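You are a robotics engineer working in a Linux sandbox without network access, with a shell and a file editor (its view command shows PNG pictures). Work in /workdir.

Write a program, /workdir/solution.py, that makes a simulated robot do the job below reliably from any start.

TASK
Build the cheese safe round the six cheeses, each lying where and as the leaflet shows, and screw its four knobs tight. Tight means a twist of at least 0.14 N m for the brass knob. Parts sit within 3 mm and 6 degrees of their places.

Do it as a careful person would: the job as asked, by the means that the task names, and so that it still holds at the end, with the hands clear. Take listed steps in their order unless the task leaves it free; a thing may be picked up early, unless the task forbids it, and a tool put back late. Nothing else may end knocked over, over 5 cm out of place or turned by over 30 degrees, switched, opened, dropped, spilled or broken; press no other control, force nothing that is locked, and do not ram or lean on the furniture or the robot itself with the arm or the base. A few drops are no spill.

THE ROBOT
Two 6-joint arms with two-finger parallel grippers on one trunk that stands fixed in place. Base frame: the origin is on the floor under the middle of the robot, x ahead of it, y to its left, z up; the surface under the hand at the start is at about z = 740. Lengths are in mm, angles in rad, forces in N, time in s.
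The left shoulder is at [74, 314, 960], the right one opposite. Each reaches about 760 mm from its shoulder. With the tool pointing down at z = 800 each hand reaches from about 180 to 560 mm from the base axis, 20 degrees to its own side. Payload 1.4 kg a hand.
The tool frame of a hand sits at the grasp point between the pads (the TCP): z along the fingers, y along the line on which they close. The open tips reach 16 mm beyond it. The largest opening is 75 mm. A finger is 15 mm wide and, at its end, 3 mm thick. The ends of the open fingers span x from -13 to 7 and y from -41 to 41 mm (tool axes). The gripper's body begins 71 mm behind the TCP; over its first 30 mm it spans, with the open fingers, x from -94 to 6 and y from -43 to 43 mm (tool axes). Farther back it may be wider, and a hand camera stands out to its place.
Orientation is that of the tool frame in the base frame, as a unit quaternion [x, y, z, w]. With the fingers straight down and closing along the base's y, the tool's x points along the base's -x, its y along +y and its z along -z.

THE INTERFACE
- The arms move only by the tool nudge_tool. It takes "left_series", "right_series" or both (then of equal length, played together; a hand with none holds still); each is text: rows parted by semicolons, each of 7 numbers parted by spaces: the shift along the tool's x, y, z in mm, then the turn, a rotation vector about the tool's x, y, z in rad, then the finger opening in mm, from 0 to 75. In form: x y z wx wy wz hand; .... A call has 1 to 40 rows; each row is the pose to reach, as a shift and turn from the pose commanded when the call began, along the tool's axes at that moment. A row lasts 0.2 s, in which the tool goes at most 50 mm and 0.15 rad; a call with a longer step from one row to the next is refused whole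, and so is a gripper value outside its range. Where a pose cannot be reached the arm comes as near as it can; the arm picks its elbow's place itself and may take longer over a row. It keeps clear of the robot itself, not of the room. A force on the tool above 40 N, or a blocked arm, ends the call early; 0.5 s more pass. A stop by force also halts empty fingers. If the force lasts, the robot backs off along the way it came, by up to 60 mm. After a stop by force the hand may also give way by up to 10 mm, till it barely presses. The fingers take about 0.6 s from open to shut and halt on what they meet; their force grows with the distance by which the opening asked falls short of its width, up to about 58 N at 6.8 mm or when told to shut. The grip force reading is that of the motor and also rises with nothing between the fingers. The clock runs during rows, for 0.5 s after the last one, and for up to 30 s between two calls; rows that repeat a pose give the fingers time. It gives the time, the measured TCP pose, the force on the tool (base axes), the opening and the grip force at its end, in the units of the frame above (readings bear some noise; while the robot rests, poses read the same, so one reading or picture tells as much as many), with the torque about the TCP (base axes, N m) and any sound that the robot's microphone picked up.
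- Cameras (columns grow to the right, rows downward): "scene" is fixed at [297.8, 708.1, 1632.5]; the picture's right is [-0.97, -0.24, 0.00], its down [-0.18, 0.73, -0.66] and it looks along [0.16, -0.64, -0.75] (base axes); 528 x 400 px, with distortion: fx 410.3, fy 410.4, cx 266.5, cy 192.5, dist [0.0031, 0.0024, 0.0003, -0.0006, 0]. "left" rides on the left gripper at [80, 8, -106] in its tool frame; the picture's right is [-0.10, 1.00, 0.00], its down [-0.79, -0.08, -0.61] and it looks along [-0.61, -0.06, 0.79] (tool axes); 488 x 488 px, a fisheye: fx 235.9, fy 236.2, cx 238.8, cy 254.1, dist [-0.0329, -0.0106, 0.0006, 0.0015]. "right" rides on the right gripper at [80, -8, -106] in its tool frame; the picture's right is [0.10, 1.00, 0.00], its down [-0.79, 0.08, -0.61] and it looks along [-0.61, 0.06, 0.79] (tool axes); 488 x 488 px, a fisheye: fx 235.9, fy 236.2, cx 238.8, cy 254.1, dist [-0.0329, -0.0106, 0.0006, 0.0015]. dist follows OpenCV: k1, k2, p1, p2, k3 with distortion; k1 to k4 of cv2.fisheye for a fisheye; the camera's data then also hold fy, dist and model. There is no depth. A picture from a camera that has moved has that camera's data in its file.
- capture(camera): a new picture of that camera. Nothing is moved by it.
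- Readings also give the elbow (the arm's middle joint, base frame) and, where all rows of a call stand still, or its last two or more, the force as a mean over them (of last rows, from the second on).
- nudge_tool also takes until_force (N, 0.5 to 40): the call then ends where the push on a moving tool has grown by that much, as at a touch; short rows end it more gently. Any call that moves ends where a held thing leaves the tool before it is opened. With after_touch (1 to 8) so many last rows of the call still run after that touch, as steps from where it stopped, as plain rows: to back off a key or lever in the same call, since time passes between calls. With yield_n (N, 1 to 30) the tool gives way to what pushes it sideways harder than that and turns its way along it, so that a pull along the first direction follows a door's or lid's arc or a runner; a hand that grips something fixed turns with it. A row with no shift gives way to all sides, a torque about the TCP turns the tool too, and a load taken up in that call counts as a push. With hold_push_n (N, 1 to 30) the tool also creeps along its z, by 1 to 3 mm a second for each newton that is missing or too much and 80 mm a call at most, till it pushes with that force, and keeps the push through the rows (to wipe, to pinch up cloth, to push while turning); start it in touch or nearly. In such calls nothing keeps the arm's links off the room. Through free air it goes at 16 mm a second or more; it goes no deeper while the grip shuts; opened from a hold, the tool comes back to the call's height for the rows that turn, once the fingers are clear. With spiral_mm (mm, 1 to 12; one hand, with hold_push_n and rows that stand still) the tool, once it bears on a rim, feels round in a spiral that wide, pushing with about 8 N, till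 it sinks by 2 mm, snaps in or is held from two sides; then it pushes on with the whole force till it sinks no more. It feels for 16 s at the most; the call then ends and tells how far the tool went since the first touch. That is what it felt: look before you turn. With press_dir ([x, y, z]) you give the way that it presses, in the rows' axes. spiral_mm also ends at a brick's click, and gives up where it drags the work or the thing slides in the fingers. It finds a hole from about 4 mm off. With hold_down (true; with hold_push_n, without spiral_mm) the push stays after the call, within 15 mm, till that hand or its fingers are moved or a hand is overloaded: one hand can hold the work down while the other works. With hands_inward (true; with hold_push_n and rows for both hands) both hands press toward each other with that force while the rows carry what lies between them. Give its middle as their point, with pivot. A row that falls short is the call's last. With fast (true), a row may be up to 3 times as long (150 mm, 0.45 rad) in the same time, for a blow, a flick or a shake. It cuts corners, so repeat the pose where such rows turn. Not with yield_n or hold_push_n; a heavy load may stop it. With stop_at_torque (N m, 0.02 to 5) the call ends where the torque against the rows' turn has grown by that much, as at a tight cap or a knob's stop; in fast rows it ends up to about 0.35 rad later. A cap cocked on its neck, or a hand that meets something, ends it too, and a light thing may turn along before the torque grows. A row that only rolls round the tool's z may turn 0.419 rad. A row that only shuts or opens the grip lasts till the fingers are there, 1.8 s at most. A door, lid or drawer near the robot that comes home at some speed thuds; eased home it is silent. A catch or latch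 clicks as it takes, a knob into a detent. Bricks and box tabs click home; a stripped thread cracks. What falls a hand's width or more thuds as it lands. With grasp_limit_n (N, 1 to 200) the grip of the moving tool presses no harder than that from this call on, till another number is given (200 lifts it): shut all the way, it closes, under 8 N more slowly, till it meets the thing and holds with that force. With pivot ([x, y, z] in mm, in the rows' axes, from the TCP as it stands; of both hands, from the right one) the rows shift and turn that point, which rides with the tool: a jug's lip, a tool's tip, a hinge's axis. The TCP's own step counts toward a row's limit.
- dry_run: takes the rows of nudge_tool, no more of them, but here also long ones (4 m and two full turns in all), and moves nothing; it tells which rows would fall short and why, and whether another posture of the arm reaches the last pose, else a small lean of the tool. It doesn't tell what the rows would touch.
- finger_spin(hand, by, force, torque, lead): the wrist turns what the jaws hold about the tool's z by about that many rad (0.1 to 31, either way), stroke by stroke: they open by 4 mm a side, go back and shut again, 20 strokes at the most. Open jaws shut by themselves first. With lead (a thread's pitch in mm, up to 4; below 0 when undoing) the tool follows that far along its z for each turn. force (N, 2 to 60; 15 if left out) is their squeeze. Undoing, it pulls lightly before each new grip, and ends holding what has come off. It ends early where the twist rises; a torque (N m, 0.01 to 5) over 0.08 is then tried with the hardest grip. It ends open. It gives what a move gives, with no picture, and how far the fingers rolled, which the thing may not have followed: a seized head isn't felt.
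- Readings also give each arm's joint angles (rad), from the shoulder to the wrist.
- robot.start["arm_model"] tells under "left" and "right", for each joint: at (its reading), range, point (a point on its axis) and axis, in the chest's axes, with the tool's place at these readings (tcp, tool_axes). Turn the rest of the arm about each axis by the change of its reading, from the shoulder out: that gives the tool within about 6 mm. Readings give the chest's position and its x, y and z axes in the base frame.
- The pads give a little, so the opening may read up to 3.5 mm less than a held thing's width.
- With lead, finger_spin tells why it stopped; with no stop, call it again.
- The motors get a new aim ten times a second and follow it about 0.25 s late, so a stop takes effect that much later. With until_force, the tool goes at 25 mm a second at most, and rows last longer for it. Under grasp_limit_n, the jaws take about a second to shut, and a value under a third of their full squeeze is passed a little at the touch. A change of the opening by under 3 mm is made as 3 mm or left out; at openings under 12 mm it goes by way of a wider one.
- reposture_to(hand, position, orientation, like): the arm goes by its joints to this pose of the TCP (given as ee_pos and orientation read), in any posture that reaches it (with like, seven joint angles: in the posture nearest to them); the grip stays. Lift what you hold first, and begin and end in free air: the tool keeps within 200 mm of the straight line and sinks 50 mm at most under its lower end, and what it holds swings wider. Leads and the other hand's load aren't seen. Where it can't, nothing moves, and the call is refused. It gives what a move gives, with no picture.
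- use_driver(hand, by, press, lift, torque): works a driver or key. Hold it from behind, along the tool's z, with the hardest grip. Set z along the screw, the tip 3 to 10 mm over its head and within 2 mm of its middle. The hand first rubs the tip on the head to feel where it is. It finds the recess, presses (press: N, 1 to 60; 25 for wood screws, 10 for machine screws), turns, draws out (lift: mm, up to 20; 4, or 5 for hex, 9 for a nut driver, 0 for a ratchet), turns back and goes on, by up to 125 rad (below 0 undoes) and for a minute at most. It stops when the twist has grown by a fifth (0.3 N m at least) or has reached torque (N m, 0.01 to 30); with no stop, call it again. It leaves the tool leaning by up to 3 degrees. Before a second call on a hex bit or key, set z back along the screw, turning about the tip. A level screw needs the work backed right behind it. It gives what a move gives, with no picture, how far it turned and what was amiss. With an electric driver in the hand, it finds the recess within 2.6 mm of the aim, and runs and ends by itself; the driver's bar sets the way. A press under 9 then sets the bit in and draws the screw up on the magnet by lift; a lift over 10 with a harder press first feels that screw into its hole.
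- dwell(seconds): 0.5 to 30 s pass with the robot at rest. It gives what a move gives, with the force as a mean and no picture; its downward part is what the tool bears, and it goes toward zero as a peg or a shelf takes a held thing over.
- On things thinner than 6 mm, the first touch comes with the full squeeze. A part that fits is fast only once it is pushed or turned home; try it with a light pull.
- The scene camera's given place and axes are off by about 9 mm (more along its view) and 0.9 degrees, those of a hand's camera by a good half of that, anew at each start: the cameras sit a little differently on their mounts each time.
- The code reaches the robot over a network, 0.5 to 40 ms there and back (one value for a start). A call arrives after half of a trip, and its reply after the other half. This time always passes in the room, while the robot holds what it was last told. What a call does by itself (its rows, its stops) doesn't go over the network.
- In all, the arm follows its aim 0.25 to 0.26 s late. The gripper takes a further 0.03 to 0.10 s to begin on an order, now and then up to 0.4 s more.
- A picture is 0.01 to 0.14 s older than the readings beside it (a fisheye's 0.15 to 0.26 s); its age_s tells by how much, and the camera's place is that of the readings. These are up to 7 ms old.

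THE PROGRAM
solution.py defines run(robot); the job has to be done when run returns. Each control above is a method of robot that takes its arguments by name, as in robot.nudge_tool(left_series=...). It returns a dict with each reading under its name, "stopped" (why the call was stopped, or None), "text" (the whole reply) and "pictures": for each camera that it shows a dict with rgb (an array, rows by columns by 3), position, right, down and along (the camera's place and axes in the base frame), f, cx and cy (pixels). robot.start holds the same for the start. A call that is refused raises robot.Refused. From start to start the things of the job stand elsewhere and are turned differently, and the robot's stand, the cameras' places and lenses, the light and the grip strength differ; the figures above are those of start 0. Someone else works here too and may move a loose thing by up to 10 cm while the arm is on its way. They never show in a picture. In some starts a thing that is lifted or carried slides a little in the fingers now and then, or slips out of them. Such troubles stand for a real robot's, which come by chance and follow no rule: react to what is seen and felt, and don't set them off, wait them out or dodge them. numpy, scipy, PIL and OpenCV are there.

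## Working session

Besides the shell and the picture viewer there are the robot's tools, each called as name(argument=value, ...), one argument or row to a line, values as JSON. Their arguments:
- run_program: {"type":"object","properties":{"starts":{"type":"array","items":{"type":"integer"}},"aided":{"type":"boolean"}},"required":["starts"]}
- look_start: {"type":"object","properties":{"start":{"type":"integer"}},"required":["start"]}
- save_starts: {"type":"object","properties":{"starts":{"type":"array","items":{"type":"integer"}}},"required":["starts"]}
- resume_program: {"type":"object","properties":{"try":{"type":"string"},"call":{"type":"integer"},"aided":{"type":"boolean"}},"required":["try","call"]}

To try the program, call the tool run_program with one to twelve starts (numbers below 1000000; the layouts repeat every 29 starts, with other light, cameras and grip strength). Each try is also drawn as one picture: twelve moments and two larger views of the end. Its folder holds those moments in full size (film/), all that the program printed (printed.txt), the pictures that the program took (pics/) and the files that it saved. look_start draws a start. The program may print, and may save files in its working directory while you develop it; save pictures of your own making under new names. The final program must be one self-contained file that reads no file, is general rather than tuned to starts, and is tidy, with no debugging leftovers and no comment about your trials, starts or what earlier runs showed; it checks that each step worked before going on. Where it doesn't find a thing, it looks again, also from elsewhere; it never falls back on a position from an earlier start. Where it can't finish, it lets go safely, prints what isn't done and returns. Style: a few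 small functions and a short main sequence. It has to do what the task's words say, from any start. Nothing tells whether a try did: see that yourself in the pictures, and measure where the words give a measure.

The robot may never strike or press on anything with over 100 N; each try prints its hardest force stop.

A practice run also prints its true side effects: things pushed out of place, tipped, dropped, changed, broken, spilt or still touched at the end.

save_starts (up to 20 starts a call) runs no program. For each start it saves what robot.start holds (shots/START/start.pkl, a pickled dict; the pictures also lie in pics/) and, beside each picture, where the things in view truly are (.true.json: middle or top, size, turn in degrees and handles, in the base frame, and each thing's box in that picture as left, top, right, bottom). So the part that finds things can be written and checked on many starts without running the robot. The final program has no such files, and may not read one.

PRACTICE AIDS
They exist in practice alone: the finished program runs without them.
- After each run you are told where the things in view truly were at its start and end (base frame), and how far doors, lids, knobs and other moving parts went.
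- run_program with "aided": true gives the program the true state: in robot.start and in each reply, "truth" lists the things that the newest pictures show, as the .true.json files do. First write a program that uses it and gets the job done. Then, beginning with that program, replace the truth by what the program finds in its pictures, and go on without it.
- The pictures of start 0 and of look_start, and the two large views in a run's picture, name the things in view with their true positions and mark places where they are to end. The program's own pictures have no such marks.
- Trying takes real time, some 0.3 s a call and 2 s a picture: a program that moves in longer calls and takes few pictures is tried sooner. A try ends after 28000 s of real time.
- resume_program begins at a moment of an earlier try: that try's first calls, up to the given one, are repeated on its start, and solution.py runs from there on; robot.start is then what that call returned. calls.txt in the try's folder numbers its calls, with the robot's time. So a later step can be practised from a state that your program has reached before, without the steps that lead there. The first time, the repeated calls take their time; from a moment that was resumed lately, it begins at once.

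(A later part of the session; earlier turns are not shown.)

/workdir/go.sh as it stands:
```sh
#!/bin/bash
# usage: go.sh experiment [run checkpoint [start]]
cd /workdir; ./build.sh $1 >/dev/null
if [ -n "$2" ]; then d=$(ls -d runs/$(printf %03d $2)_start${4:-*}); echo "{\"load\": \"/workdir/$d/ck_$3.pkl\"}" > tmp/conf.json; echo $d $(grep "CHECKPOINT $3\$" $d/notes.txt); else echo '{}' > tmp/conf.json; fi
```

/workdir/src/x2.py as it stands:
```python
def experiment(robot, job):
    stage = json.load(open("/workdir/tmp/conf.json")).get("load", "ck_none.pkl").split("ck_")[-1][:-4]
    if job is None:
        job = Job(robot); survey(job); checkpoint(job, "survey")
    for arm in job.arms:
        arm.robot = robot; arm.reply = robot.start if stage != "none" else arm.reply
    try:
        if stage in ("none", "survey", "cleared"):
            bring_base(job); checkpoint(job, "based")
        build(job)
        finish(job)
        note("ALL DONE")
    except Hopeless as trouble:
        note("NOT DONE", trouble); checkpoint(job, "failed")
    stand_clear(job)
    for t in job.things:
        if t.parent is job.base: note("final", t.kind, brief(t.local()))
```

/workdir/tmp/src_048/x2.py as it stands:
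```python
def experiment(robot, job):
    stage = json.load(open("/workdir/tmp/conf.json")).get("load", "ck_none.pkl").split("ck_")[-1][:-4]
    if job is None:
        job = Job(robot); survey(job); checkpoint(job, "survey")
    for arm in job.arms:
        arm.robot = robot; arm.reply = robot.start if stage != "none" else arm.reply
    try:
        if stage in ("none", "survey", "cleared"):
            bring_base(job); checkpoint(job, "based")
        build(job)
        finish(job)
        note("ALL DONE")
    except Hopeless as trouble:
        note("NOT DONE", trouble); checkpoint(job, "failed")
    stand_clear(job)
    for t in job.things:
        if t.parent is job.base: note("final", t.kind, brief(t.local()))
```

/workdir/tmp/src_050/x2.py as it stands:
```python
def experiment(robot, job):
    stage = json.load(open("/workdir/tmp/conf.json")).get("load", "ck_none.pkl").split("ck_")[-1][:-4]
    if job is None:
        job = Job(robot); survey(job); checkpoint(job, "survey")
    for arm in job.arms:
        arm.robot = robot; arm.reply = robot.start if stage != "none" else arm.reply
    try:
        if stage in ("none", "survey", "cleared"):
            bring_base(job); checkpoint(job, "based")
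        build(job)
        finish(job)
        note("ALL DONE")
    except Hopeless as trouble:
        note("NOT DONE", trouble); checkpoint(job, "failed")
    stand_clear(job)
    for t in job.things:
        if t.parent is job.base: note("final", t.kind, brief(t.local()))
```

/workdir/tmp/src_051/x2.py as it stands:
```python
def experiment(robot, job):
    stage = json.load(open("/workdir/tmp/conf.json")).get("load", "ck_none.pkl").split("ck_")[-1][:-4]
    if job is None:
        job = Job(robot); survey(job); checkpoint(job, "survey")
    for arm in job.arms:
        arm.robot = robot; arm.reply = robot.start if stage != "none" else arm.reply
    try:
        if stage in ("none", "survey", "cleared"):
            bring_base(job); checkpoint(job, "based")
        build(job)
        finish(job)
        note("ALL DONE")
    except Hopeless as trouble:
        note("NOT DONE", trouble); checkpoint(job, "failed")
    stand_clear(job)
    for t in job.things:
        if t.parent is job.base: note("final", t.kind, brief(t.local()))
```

```bash
cd /workdir && cat src/e_motion.py src/f_plan.py
```

```text
# ---------------------------------------------------------------- moving the arms

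class Trouble(Exception):
    """A step did not go as planned."""


class Hopeless(Exception):
    """The job can't be finished."""


def eased(n):
    t = np.arange(1, n + 1) / n
    return t - np.sin(2 * np.pi * t) / (4 * np.pi)


def play(moves, rest=1, **options):
    """Sends a row for each commanded pose of one or both arms; tells whether the torque asked for ended them."""
    moves = {arm: np.array([*aims] + [aims[-1]] * rest) for arm, aims in moves.items()}
    first = next(iter(moves))
    for k in range(0, len(moves[first]), 40):
        for arm, aims in moves.items():
            rows = np.round([(*D[:3, 3], *rotvec(D[:3, :3]), arm.opening) for D in inv(arm.aim) @ aims[k:k + 40]], 5)
            options[arm.hand + "_series"] = "; ".join(" ".join("%.5f" % v for v in row) for row in rows)
        reply = first.robot.nudge_tool(**options)
        for arm in first.belief.arms:
            arm.read(reply)
        stopped = reply["stopped"] or ("out of reach" in reply["text"] and "a pose was out of reach")
        for arm, aims in moves.items():
            arm.aim, arm.overrun = aims[k:k + 40][-1], np.zeros(3)
            if stopped:
                arm.aim_anew()
                row = np.linalg.norm((aims - arm.aim)[:, :3, 3], axis=1).argmin()
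                arm.overrun = (arm.aim - aims[max(row - 2, 0)])[:3, 3]  # how far it went after what made it stop
        if stopped and "torque" in stopped:
            return True
        if stopped:
            first.blocked += [] if "left the tool" in stopped else [moves[first][-1]]
            raise Trouble(stopped)
    return False


class Arm(Linkage):
    """One arm. Poses given to it are true poses in the room; `aim` is the command, in the terms of its readings."""

    def __init__(self, robot, belief, hand):
        self.robot, self.hand, self.side, self.opening = robot, hand, SIDE[hand], 75.0
        self.aim, self.reply, self.blocked = self.as_read(robot.start), robot.start, []
        self.held, self.held_width, self.overrun = None, 0.0, np.zeros(3)
        mount = inv(self.aim) @ self.camera_of(robot.start["pictures"][hand])
        super().__init__(belief, self.side, ik(self.side, self.aim), mount)

    @staticmethod
    def camera_of(data):
        return pose(data["position"], np.column_stack([data["right"], data["down"], data["along"]]))

    def as_read(self, reply):
        return pose(reply[self.hand + "_ee_pos"], fk(self.side, np.delete(reply[self.hand + "_joint angles"], 2))[:3, :3])

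    def read(self, reply):
        self.reply = reply
        self.set_reading(ik(self.side, self.as_read(reply)), reply[self.hand + "_width"])

    def aim_anew(self):
        """Makes the present pose the command, which a stop has left a little unsure."""
        self.aim = fk(self.side, self.q)
        try:
            self.read(self.robot.reposture_to(
                hand=self.hand, position=self.aim[:3, 3].tolist(), like=self.reply[self.hand + "_joint angles"],
                orientation=Rotation.from_matrix(self.aim[:3, :3]).as_quat().tolist()))
            note("  aim anew", self.hand, brief(inv(self.aim) @ fk(self.side, self.q)), self.reply["text"].split("\n")[-1])
        except self.robot.Refused as refusal:
            print("The %s arm keeps its command: %s" % (self.hand, refusal))

    def reach(self, T):
        """How far one or many poses lie inside the arm's limits and clear of the robot's chest."""
        wrist = np.maximum(T[..., :3, :] @ (*WRIST, 1) - (130, np.inf, 900), 0)
        x, T = self.belief.mean, inv(self.foot.pose()) @ T
        true = ik(self.side, T)
        q = true - x[self.offset] - capped(true - ik(self.side, shifted(T, -x[self.trim])))
        return np.min([leeway(true) + 0.02, leeway(q), 2 * (1.2 - q[..., 0]), np.linalg.norm(wrist, axis=-1) / 100 - 1.05], 0)

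    def joints_for(self, T):
        q = true = ik(self.side, inv(self.foot.pose()) @ T)
        for _ in range(6):
            q = true - self.error(np.maximum(q, (-9, -9, FORE_BEND + 0.05, -9, -9, -9)))[0]
        return q

    def aim_for(self, T, push=(0, 0, 0)):
        """The command that holds the tool at a pose while it pushes with some force."""
        q = self.joints_for(T)
        return fk(self.side, q + push @ motions(*self.links_at(q))[:3] / 1000 / STIFFNESS)

    def commanded(self):
        """The true pose that the command stands for."""
        return self.links_at(ik(self.side, self.aim))[2]

    def lag(self):
        """How far the tool trails its command."""
        return (self.commanded() - self.pose())[:3, 3]

    def check_lag(self):
        if np.linalg.norm(self.lag()) > 12:
            self.blocked.append(self.commanded())
            raise Trouble("something is in the way of the %s hand" % self.hand)

    def has_dropped(self):
        return self.held is not None and self.width < 0.6 * self.held_width

    def follow(self, path, speed=1.0, **options):
        """Goes smoothly along a path of closely spaced joint angles."""
        poses = [fk(self.side, q) for q in path]
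        steps = np.column_stack([[*map(gap, poses, poses[1:])], np.abs(np.diff(path, axis=0))]) / ((45,) + (0.14,) * 7)
        rows = np.cumsum([0, *steps.max(1)])
        times = eased(int(1.5 * rows[-1] / speed) + 2) * rows[-1]
        path = np.transpose([np.interp(times, rows, v) for v in path.T])
        return play({self: [fk(self.side, q) for q in path]}, fast=speed > 1, **options)

    def glide(self, aim, step=12.0, **options):
        """Changes the command along a straight line, by about `step` mm a row."""
        d, a = gap(self.aim, aim)
        return play({self: [between(self.aim, aim, t) for t in eased(int(max(d / step, a / 0.08)) + 2)]}, **options)

    def line(self, T, step=12.0, **options):
        return self.glide(self.aim_for(T), step, **options)

    def nudge(self, shift, turn=(0, 0, 0), step=12.0, **options):
        """Changes the command by a shift and a turn in the room's axes."""
        T = self.commanded()
        return self.line(pose(T[:3, 3] + shift, rot(turn) @ T[:3, :3]), step, **options)

    def miss(self, T):
        """The shift and the turn that would bring the tool to a pose."""
        here = self.pose()
        return T[:3, 3] - here[:3, 3], rotvec(T[:3, :3] @ here[:3, :3].T)

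    def settle(self, T, tolerance=0.8, tries=3):
        for _ in range(tries):
            shift, turn = self.miss(T)
            if np.hypot(np.linalg.norm(shift), 70 * np.linalg.norm(turn)) < tolerance:
                break
            self.check_lag()
            self.nudge(0.7 * shift, 0.7 * turn)

    def sink(self, press):
        """Lowers the tool in small steps till it bears on something, with its command so many mm beyond."""
        free = self.lag()[2]
        for _ in range(24):
            if self.lag()[2] > min(free, 0) - press:
                self.nudge(-1.5 * EZ)
                note("  touch", self.pose()[:3, 3], self.lag())

    def open(self, width):
        self.opening = float(np.clip(width, 0, 75))
        play({self: [self.aim]}, rest=0)

    def grip(self, force):
        self.opening = 0.0
        play({self: [self.aim]}, rest=1, grasp_limit_n=force)

    def look(self):
        data = self.robot.capture(camera=self.hand)["pictures"][self.hand]
        self.set_reading(ik(self.side, self.camera_of(data) @ inv(self.mount)), self.width)
        return Picture(data, self)


# ---------------------------------------------------------------- grasps

LIFT = {"post": 24, "short": 21, "long": 21}  # how far a thing has to come straight up as it is taken
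DROP = {"post": 30, "short": 120, "long": 120, "shelf": 50, "roof": 32, "knob": 22}  # and to go down to its place
FORCE = {"post": 40, "short": 25, "long": 25, "shelf": 30, "roof": 45, "knob": 42, **dict.fromkeys(CHEESES, 3.5)}
FINGER_GAP = 5.0
UPRIGHT = 8 * DEG


class Grasps(namedtuple("Grasps", "kind pick held width cost")):
    """One or many ways to hold a thing: tool poses in its frame, as it is taken and once it is lifted."""

    def only(self, index):
        return Grasps(self.kind, *(column[index] for column in self[1:]))

    def taking(self, arm, T, terrain=None):
        """What it costs to take the thing by each grasp, from one pose or from many."""
        tools = T[..., None, :, :] @ self.pick
        cost = self.cost + awkwardness(arm, tools, self.width + 2 * FINGER_GAP, LIFT.get(self.kind, 10), terrain)
        if terrain and self.kind in PANELS:  # no neighbour may come between the fingers as well
            tips = 16 * EZ + np.multiply.outer(self.width, np.linspace(-0.6 * EY, 0.6 * EY, 7))
            cost[terrain.clearance(placed(tips, tools), -10) < 4] = np.inf
        return cost

    def leaving(self, arm, goals, terrain=None, rise=None):
        return awkwardness(arm, goals @ self.held, self.width + 6, rise or DROP.get(self.kind, 35), terrain)


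def pinch(point, yaw, tilt, lean=0.0):
    """The tool pose that puts the pads' ends round a point."""
    return pose(point, tool_frame(yaw * DEG, tilt * DEG, lean * DEG)) @ pose(-10 * EZ)


def side_grasps(height, sides, skew_cost=0, tilts=(-30, -25, *range(-20, 41, 10), 45, 50, 55, 60)):
    """Grasps across upright sides, each given as (yaw, width, x, y). A skewed grasp turns the thing as it shuts."""
    skews = (0, -20, 20) if skew_cost else (0,)
    for (yaw, width, x, y), half_turn, tilt, skew in itertools.product(sides, (0, 180), tilts, skews):
        point = (x, y, max(height, 4.2 + 6 * np.cos(tilt * DEG) + 6.5 * abs(np.sin(tilt * DEG)), 20 * (tilt == 55)))
        yield (pinch(point, yaw + half_turn + skew, tilt), pinch(point, yaw + half_turn, tilt),
               width * (1 + abs(skew) / 75), ((tilt - 15) / 30) ** 2 + skew_cost * bool(skew) + 10 * (tilt == 55))


def round_grasps(height, width):
    return side_grasps(height, [(yaw, width, 0, 0) for yaw in range(0, 180, 15)])


def log_grasps():
    for yaw, tilt, lean, y in itertools.product((90, 270), range(-20, 51, 10), range(-24, 25, 12), (0, -11, 11)):
        tool = pose((0, y, 13.2), rot(lean * DEG * EY)) @ pinch((0, 0, 1.8 + abs(lean) / 5), yaw, tilt)
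        yield tool, tool, 32, ((tilt - 15) / 30) ** 2 + (lean / 10) ** 2 + abs(y) / 20


def panel_grasps():
    """Pinches on the top bar. They lean no more than a panel can in the rack without jamming."""
    for yaw, tilt, lean, x in itertools.product((0, 180), range(-20, 61, 10), (0, -2.5, 2.5), (0, -25, 25)):
        point = (x, 0, PANEL_HEIGHT - 12)
        yield (pose(point, rot(lean * DEG * EX)) @ pinch((0, 0, 0), yaw, tilt), pinch(point, yaw, tilt), 8,
               ((tilt - 15) / 30) ** 2 + abs(lean) / 4 + abs(x) / 12)


def base_grasps(depth=8):
    """Pinches on the base's walls, with the corner of one fingertip wedged in a socket."""
    for (x, y), yaw, tilt in itertools.product(CORNERS, range(0, 360, 90), range(15, 51, 5)):
        out = np.sign((x, y)) * 14.25 * ((1, 0) if yaw % 180 else (0, 1))
        corner = flat(x + out[0], y + out[1], BASE_TOP - depth, yaw * DEG) @ pose(depth * (np.tan(min(tilt, 45) * DEG) - 1) * EX)
        tool = corner @ pose(R=tool_frame(0, tilt * DEG)) @ pose((-6, 0, -16))
        yield tool, tool, 11.5, ((tilt - 35) / 12) ** 2


def rack_grasps():
    """Pinches on the wall of the panel rack, with one finger in an outer slot; a short panel leaves its ends free."""
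    for x, side, yaw, tilt, lean in itertools.product((-78, -40, 0, 40, 78), (-1, 1), (0, 180), (10, 25, 42, 52), range(-30, 31, 6)):
        tips = pose((x, side * (70.5 - abs(lean) / 12), RACK_TOP - 5), rot(lean * DEG * EX))
        tool = tips @ pinch((0, 0, 0), yaw, tilt) @ pose(-6 * EZ)
        yield tool, tool, 14, (lean / 12) ** 2 + (x / 50) ** 2 + 3 * (tilt > 45)


GRASPS = {kind: Grasps(kind, *map(np.array, zip(*grasps))) for kind, grasps in {
    "white": round_grasps(13, 46), "yellow": round_grasps(11, 46), "knob": round_grasps(11, 22),
    "roof": round_grasps(21, 23), "log": log_grasps(), "short": panel_grasps(), "long": panel_grasps(),
    "square": side_grasps(10, [(0, 46, 0, 0), (90, 46, 0, 0)], skew_cost=5),
    "pyramid": side_grasps(9, [(0, 46, 0, 0), (90, 46, 0, 0)], skew_cost=5),
    "heart": side_grasps(10, [(90, 50, 0, 8)], skew_cost=13),
    "shelf": side_grasps(SHELF_TOP - 8, [(0, 49, 0, 0)]),
    "post": side_grasps(POST_HEIGHT - 28, [(0, 26, 0, 0), (90, 26, 0, 0)]),
    "base": base_grasps(), "panel rack": rack_grasps()}.items()}


def across(height, width, count=2, axis=EZ):
    return [((0, 0, height), rot(k * np.pi / count * axis) @ EX, width) for k in range(count)]


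def edge_grasps(half):
    """Pinches on any edge of a fallen panel. If they lean, one finger only reaches under the edge, to raise it."""
    edges = [(pose((x, 0, PANEL_HEIGHT)), tilt) for x in np.linspace(12 - half, half - 12, 7) for tilt in range(-20, 61, 20)]
    edges += [(pose((-half, 0, z), rot(-90 * DEG * EY)), tilt) for z in (54, 75, 96) for tilt in (-50, -35, -20, -8)]
    leans = [(0, 12)] + [(side * lean * DEG, depth) for side in (1, -1) for lean in (15, 28, 40, 50) for depth in (12, 7)]
    for (edge, tilt), (lean, depth), turn in itertools.product(edges, leans, HALF_TURNS):
        side, opening = np.sign(lean), 4 + (11 + (depth + 7) * abs(np.sin(lean))) / np.cos(lean)
        held, hinge = edge @ pinch(-12 * EZ, 0, tilt), edge @ pose(-4 * side * EY, rot(-lean * EX))
        tool = hinge @ pinch((0, side * (opening / 2 - 3.5), -depth), 0, tilt) if lean else held
        cost = (tilt / 40) ** 2 + abs(edge[0, 3]) / 30 + 5 * abs(lean) + 12 - depth
        yield turn @ tool, held, max(opening - 2 * FINGER_GAP, 8), cost


HALF_TURNS = [pose(54 * EZ, rot(np.pi * axis)) @ pose(-54 * EZ) for axis in np.eye(4, 3)]  # leave a panel as it was
EDGE_GRASPS = {kind: Grasps(kind, *map(np.array, zip(*edge_grasps(SHAPES[kind].high[0])))) for kind in PANELS}
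PINCHES = {  # where a fallen thing can be pinched: a point, the line on which the fingers close, and the width
    "knob": across(12, 22, 12), "white": across(17, 46, 12), "yellow": across(13, 46, 12), "square": across(12, 46),
    "pyramid": across(9, 46), "log": across(13, 32, 15, EY), "roof": across(24, 23, 12),
    "heart": [((0, 8, 12), EX, 50), ((5, 3, 12), unit(EY + EX), 44), ((-5, 3, 12), unit(EY - EX), 44)],
    "post": across(55, 26) + across(75, 26) + across(95, 26), "shelf": [((0, 0, SHELF_TOP - 8), EY, 49)]}


def rescue_grasps(thing):
    """Grasps from above on a thing that has fallen."""
    up, shape = thing.pose()[2, :3], thing.shape
    for (point, line, width), flip, tilt in itertools.product(PINCHES[thing.kind], (1, -1), range(-35, 56, 5)):
        y, z = flip * line, unit(line * (line @ up) - up)
        tool = pose(point, np.column_stack([np.cross(y, z), y, z]) @ rot(-tilt * DEG * EY)) @ pose(-10 * EZ)
        free = SHAPES["palm"].distance(apply(inv(tool), shape.cloud)).min() > 5
        if free and abs(line @ up) < 0.92:
            lever = np.linalg.norm(point - shape.middle)
            yield tool, tool, width, ((tilt - 10) / 40) ** 2 + 6 * (line @ up) ** 2 + lever / 40


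def grasps_for(thing):
    if thing.parent and thing.kind in PANELS:  # one that tips in its slot is met by upright fingers
        grasps, bar = GRASPS[thing.kind], pose((PANEL_HEIGHT - 12) * EZ)
        return grasps._replace(pick=bar @ pose(R=rot(-thing.pose()[2, 1] * EX)) @ inv(bar) @ grasps.pick)
    if thing.parent or thing.tilt() < UPRIGHT:
        return GRASPS[thing.kind]
    if thing.kind in PANELS:
        grasps, up = EDGE_GRASPS[thing.kind], thing.pose()[2, :3]
        pointing = grasps.pick[:, :3, 2]
        scoops = (abs(up[1]) > 0.6 * np.abs(pointing[:, 1])) & (pointing[:, 1] * up[1] < 0)
        return grasps.only((pointing @ up < -0.15) & ((grasps.width == 8) | scoops))
    rows = list(rescue_grasps(thing))
    if not rows:
        raise Hopeless("the %s lies so that it can't be taken" % thing.kind)
    return Grasps(thing.kind, *map(np.array, zip(*rows)))


# ---------------------------------------------------------------- room to move

MARGINS = (1, 2, 4, 7, 12, 20)
TRUNK = np.array([(0, 0, 829), (163, 432, 38)])  # the middle and half size of the robot's beam, which overhangs the table


class Terrain:
    """Height maps, a cell to the mm, of all that stands in the room; each is widened by one of the margins."""

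    def __init__(self, fixed, bodies):
        top = fixed.copy()
        solids = [apply(T, s.rings.reshape(-1, 3)) for shape, T in bodies for s in shape.solids if len(s.rings) > 1]
        for P in sorted(solids, key=lambda P: P[:, 2].max()):
            cv2.fillConvexPoly(top, cv2.convexHull(np.int32(P[:, 1::-1] - GRID[0, 0, ::-1] + 0.5)), P[:, 2].max())
        self.maps = [cv2.dilate(top, cv2.getStructuringElement(cv2.MORPH_ELLIPSE, (2 * m + 1,) * 2)) for m in MARGINS]

    def clearance(self, P, drop=0.0):
        """The widest margin that each cloud of points keeps, if they all sank by `drop`."""
        i, j = (np.clip(P[..., k] - GRID[0, 0, k] + 0.5, 0, self.maps[0].shape[k] - 1).astype(int) for k in (0, 1))
        to_trunk = np.max([np.abs(P[..., k] - TRUNK[0, k]) - TRUNK[1, k] for k in range(3)], 0).min(-1).clip(0)
        return np.take((0, *MARGINS), sum((top[i, j] < P[..., 2] - drop).all(-1) for top in self.maps)).clip(0, to_trunk)


def hand_cloud(opening):
    """Points on the hand for one or many openings."""
    clouds = [SHAPES[kind].cloud for kind in ("finger+", "finger-", "palm")]
    side = np.repeat([0.5, -0.5, 0], [len(c) for c in clouds])
    return np.vstack(clouds) + np.multiply.outer(opening, side)[..., None] * EY


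HAND_SAG = np.clip(0.06 * np.linalg.norm(hand_cloud(0) - 16 * EZ, axis=1), 0.5, 8)


def wrist_cloud(arm, tools):
    """For each tool pose, points under the wrist's motor, which stands out away from the shoulder."""
    wrists = tools[:, :3] @ (*WRIST, 1)
    outward = unit(np.cross(tools[:, :3, 2], np.cross(EZ, wrists - (60, 300 * arm.side, 0))))
    return (wrists + 45 * outward)[:, None] + np.vstack([-30 * EZ, disc(25, n=10) @ np.eye(2, 3) - 15 * EZ])


def above(tools, by):
    """Poses drawn back from grasps: upward along the pads, and a little along the fingers."""
    return shifted(tools, by * unit(EZ - tools[..., :3, 1] * tools[..., 2:3, 1] - 0.8 * tools[..., :3, 2]))


def retreat(arm, T, by):
    """The pose drawn back from a grasp by this much, or as far as the arm reaches."""
    tools = np.array([above(T, part * by) for part in np.linspace(0.1, 1, 10)])
    return tools[max(np.minimum.accumulate(arm.reach(tools) > 0.03).sum() - 1, 0)]


def awkwardness(arm, tools, opening, rise, terrain=None):
    """A cost for each tool pose that grows near the arm's limits and near obstacles; infinite where it won't do."""
    margin = np.min([arm.reach(T) for T in (tools, shifted(tools, rise * EZ), above(tools, 35))], 0)
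    cost = np.where(margin > 0.05, 0.15 / np.maximum(margin, 0.05), np.inf)
    for T in arm.blocked:
        cost += 4 * (np.linalg.norm((tools - T)[..., :3, :] * (200, 200, 200, 1), axis=(-1, -2)) < 130)
    if terrain:
        fits = np.isfinite(cost)
        cloud = hand_cloud(np.broadcast_to(opening, cost.shape)[fits])
        room = np.min([terrain.clearance(placed(cloud, T), HAND_SAG) for T in (tools[fits], above(tools[fits], 20))], 0)
        free = (room > 0) & (terrain.clearance(wrist_cloud(arm, tools[fits])) >= 7)
        cost[fits] += np.where(free, 8 / np.maximum(room, 1), np.inf)
    return cost


def arm_balls(arm, q):
    """Centres of balls of 50 mm radius that cover an arm and its hand."""
    points, axes, T = arm.links_at(q)
    hand = [(-44, 0, -125), (-44, 0, -75), (-10, 0, -30), (25, 0, -125), (85, 0, -120)]
    return np.vstack([link_balls(points, axes)[0], apply(T, hand)])


def path_room(arm, path, terrain):
    """The least clearance along a path, as a share of what is wanted there; less is wanted near its ends."""
    tools, cloud = np.array([arm.links_at(q)[2] for q in path]), hand_cloud(max(arm.width, arm.opening))
    if arm.held:
        cloud = np.vstack([cloud, apply(arm.held.local(), arm.held.shape.cloud)])
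    P = placed(cloud, tools)
    at_ends = np.max([m * (terrain.clearance(P[[0, -1]], m) >= m) for m in MARGINS], 0)
    wanted = np.min(0.12 * np.linalg.norm(P[:, None] - P[[0, -1]], axis=3).max(2) + 0.5 * at_ends, 1)
    room = np.minimum(terrain.clearance(P, np.minimum(wanted, 15)[:, None]), terrain.clearance(wrist_cloud(arm, tools)))
    share = room / np.clip(wanted, 0.1, 12)
    for other in arm.belief.arms:
        if other is not arm:
            mine = np.concatenate([P[:, ::8], [arm_balls(arm, q) for q in path]], 1)
            apart = np.linalg.norm(mine[:, :, None] - arm_balls(other, other.q), axis=3).min(2) - 50
            apart[:, P[:, ::8].shape[1]:] -= 50
            share = np.minimum(share, apart.min(1) / np.clip(wanted, 0.1, 25))
    return share[wanted > 1.5].min(initial=1)


def route(arm, goal, terrain):
    """A smooth path in joint space to a pose; it rises over what is in the way."""
    ends, rng = np.array([ik(arm.side, arm.aim), arm.joints_for(goal)]), np.random.default_rng(len(arm.blocked))
    t, best = np.linspace(0, 1, 41)[:, None], (0, None)
    blend = np.array([1, 5, 10, 10, 5, 1]) * t ** np.arange(6) * (1 - t) ** np.arange(5, -1, -1)
    for n in range(80):
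        vias = []
        for q in ends:
            T, rise = fk(arm.side, q), min(25 * n, 260) * rng.uniform(0.2, 1)
            inward = unit(((60, 300 * arm.side, 0) - T[:3, 3]) * (1, 1, 0))
            aside = inward * rng.uniform(-0.1, 0.7) + np.append(rng.normal(0, 0.25, 2), 0) * (n > 10)
            via = ik(arm.side, shifted(T, rise * (EZ + aside)))
            vias += [np.clip(via, Q_LOW + (0, 0, 0.35, 0, 0, 0), Q_HIGH - 0.03)] * 2
        path = blend @ [ends[0], *vias, ends[1]]
        best = max(best, (path_room(arm, path, terrain), path), key=lambda option: option[0])
        if best[0] > 0.95 - n / 100:
            return best[1]
    raise Trouble("no free path for the %s arm" % arm.hand)
```

```bash
cd /workdir && sed 's/        finish(job)/        checkpoint(job, "built"); persist(job, turn_rack) and persist(job, turn_rack)/' src/x2.py > src/x6.py && cat src/x6.py | sed -n 7,13p && ./go.sh x6 && wc -l solution.py && cat tmp/conf.json && df -h /workdir | tail -1 && du -sh runs | tail -1 && nproc
```

```text
    try:
        if stage in ("none", "survey", "cleared"):
            bring_base(job); checkpoint(job, "based")
        build(job)
        checkpoint(job, "built"); persist(job, turn_rack) and persist(job, turn_rack)
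        note("ALL DONE")
    except Hopeless as trouble:
2768 solution.py
{}
/dev/vda        252G  5.4G   76G   7% /
3.6G	runs
2
```

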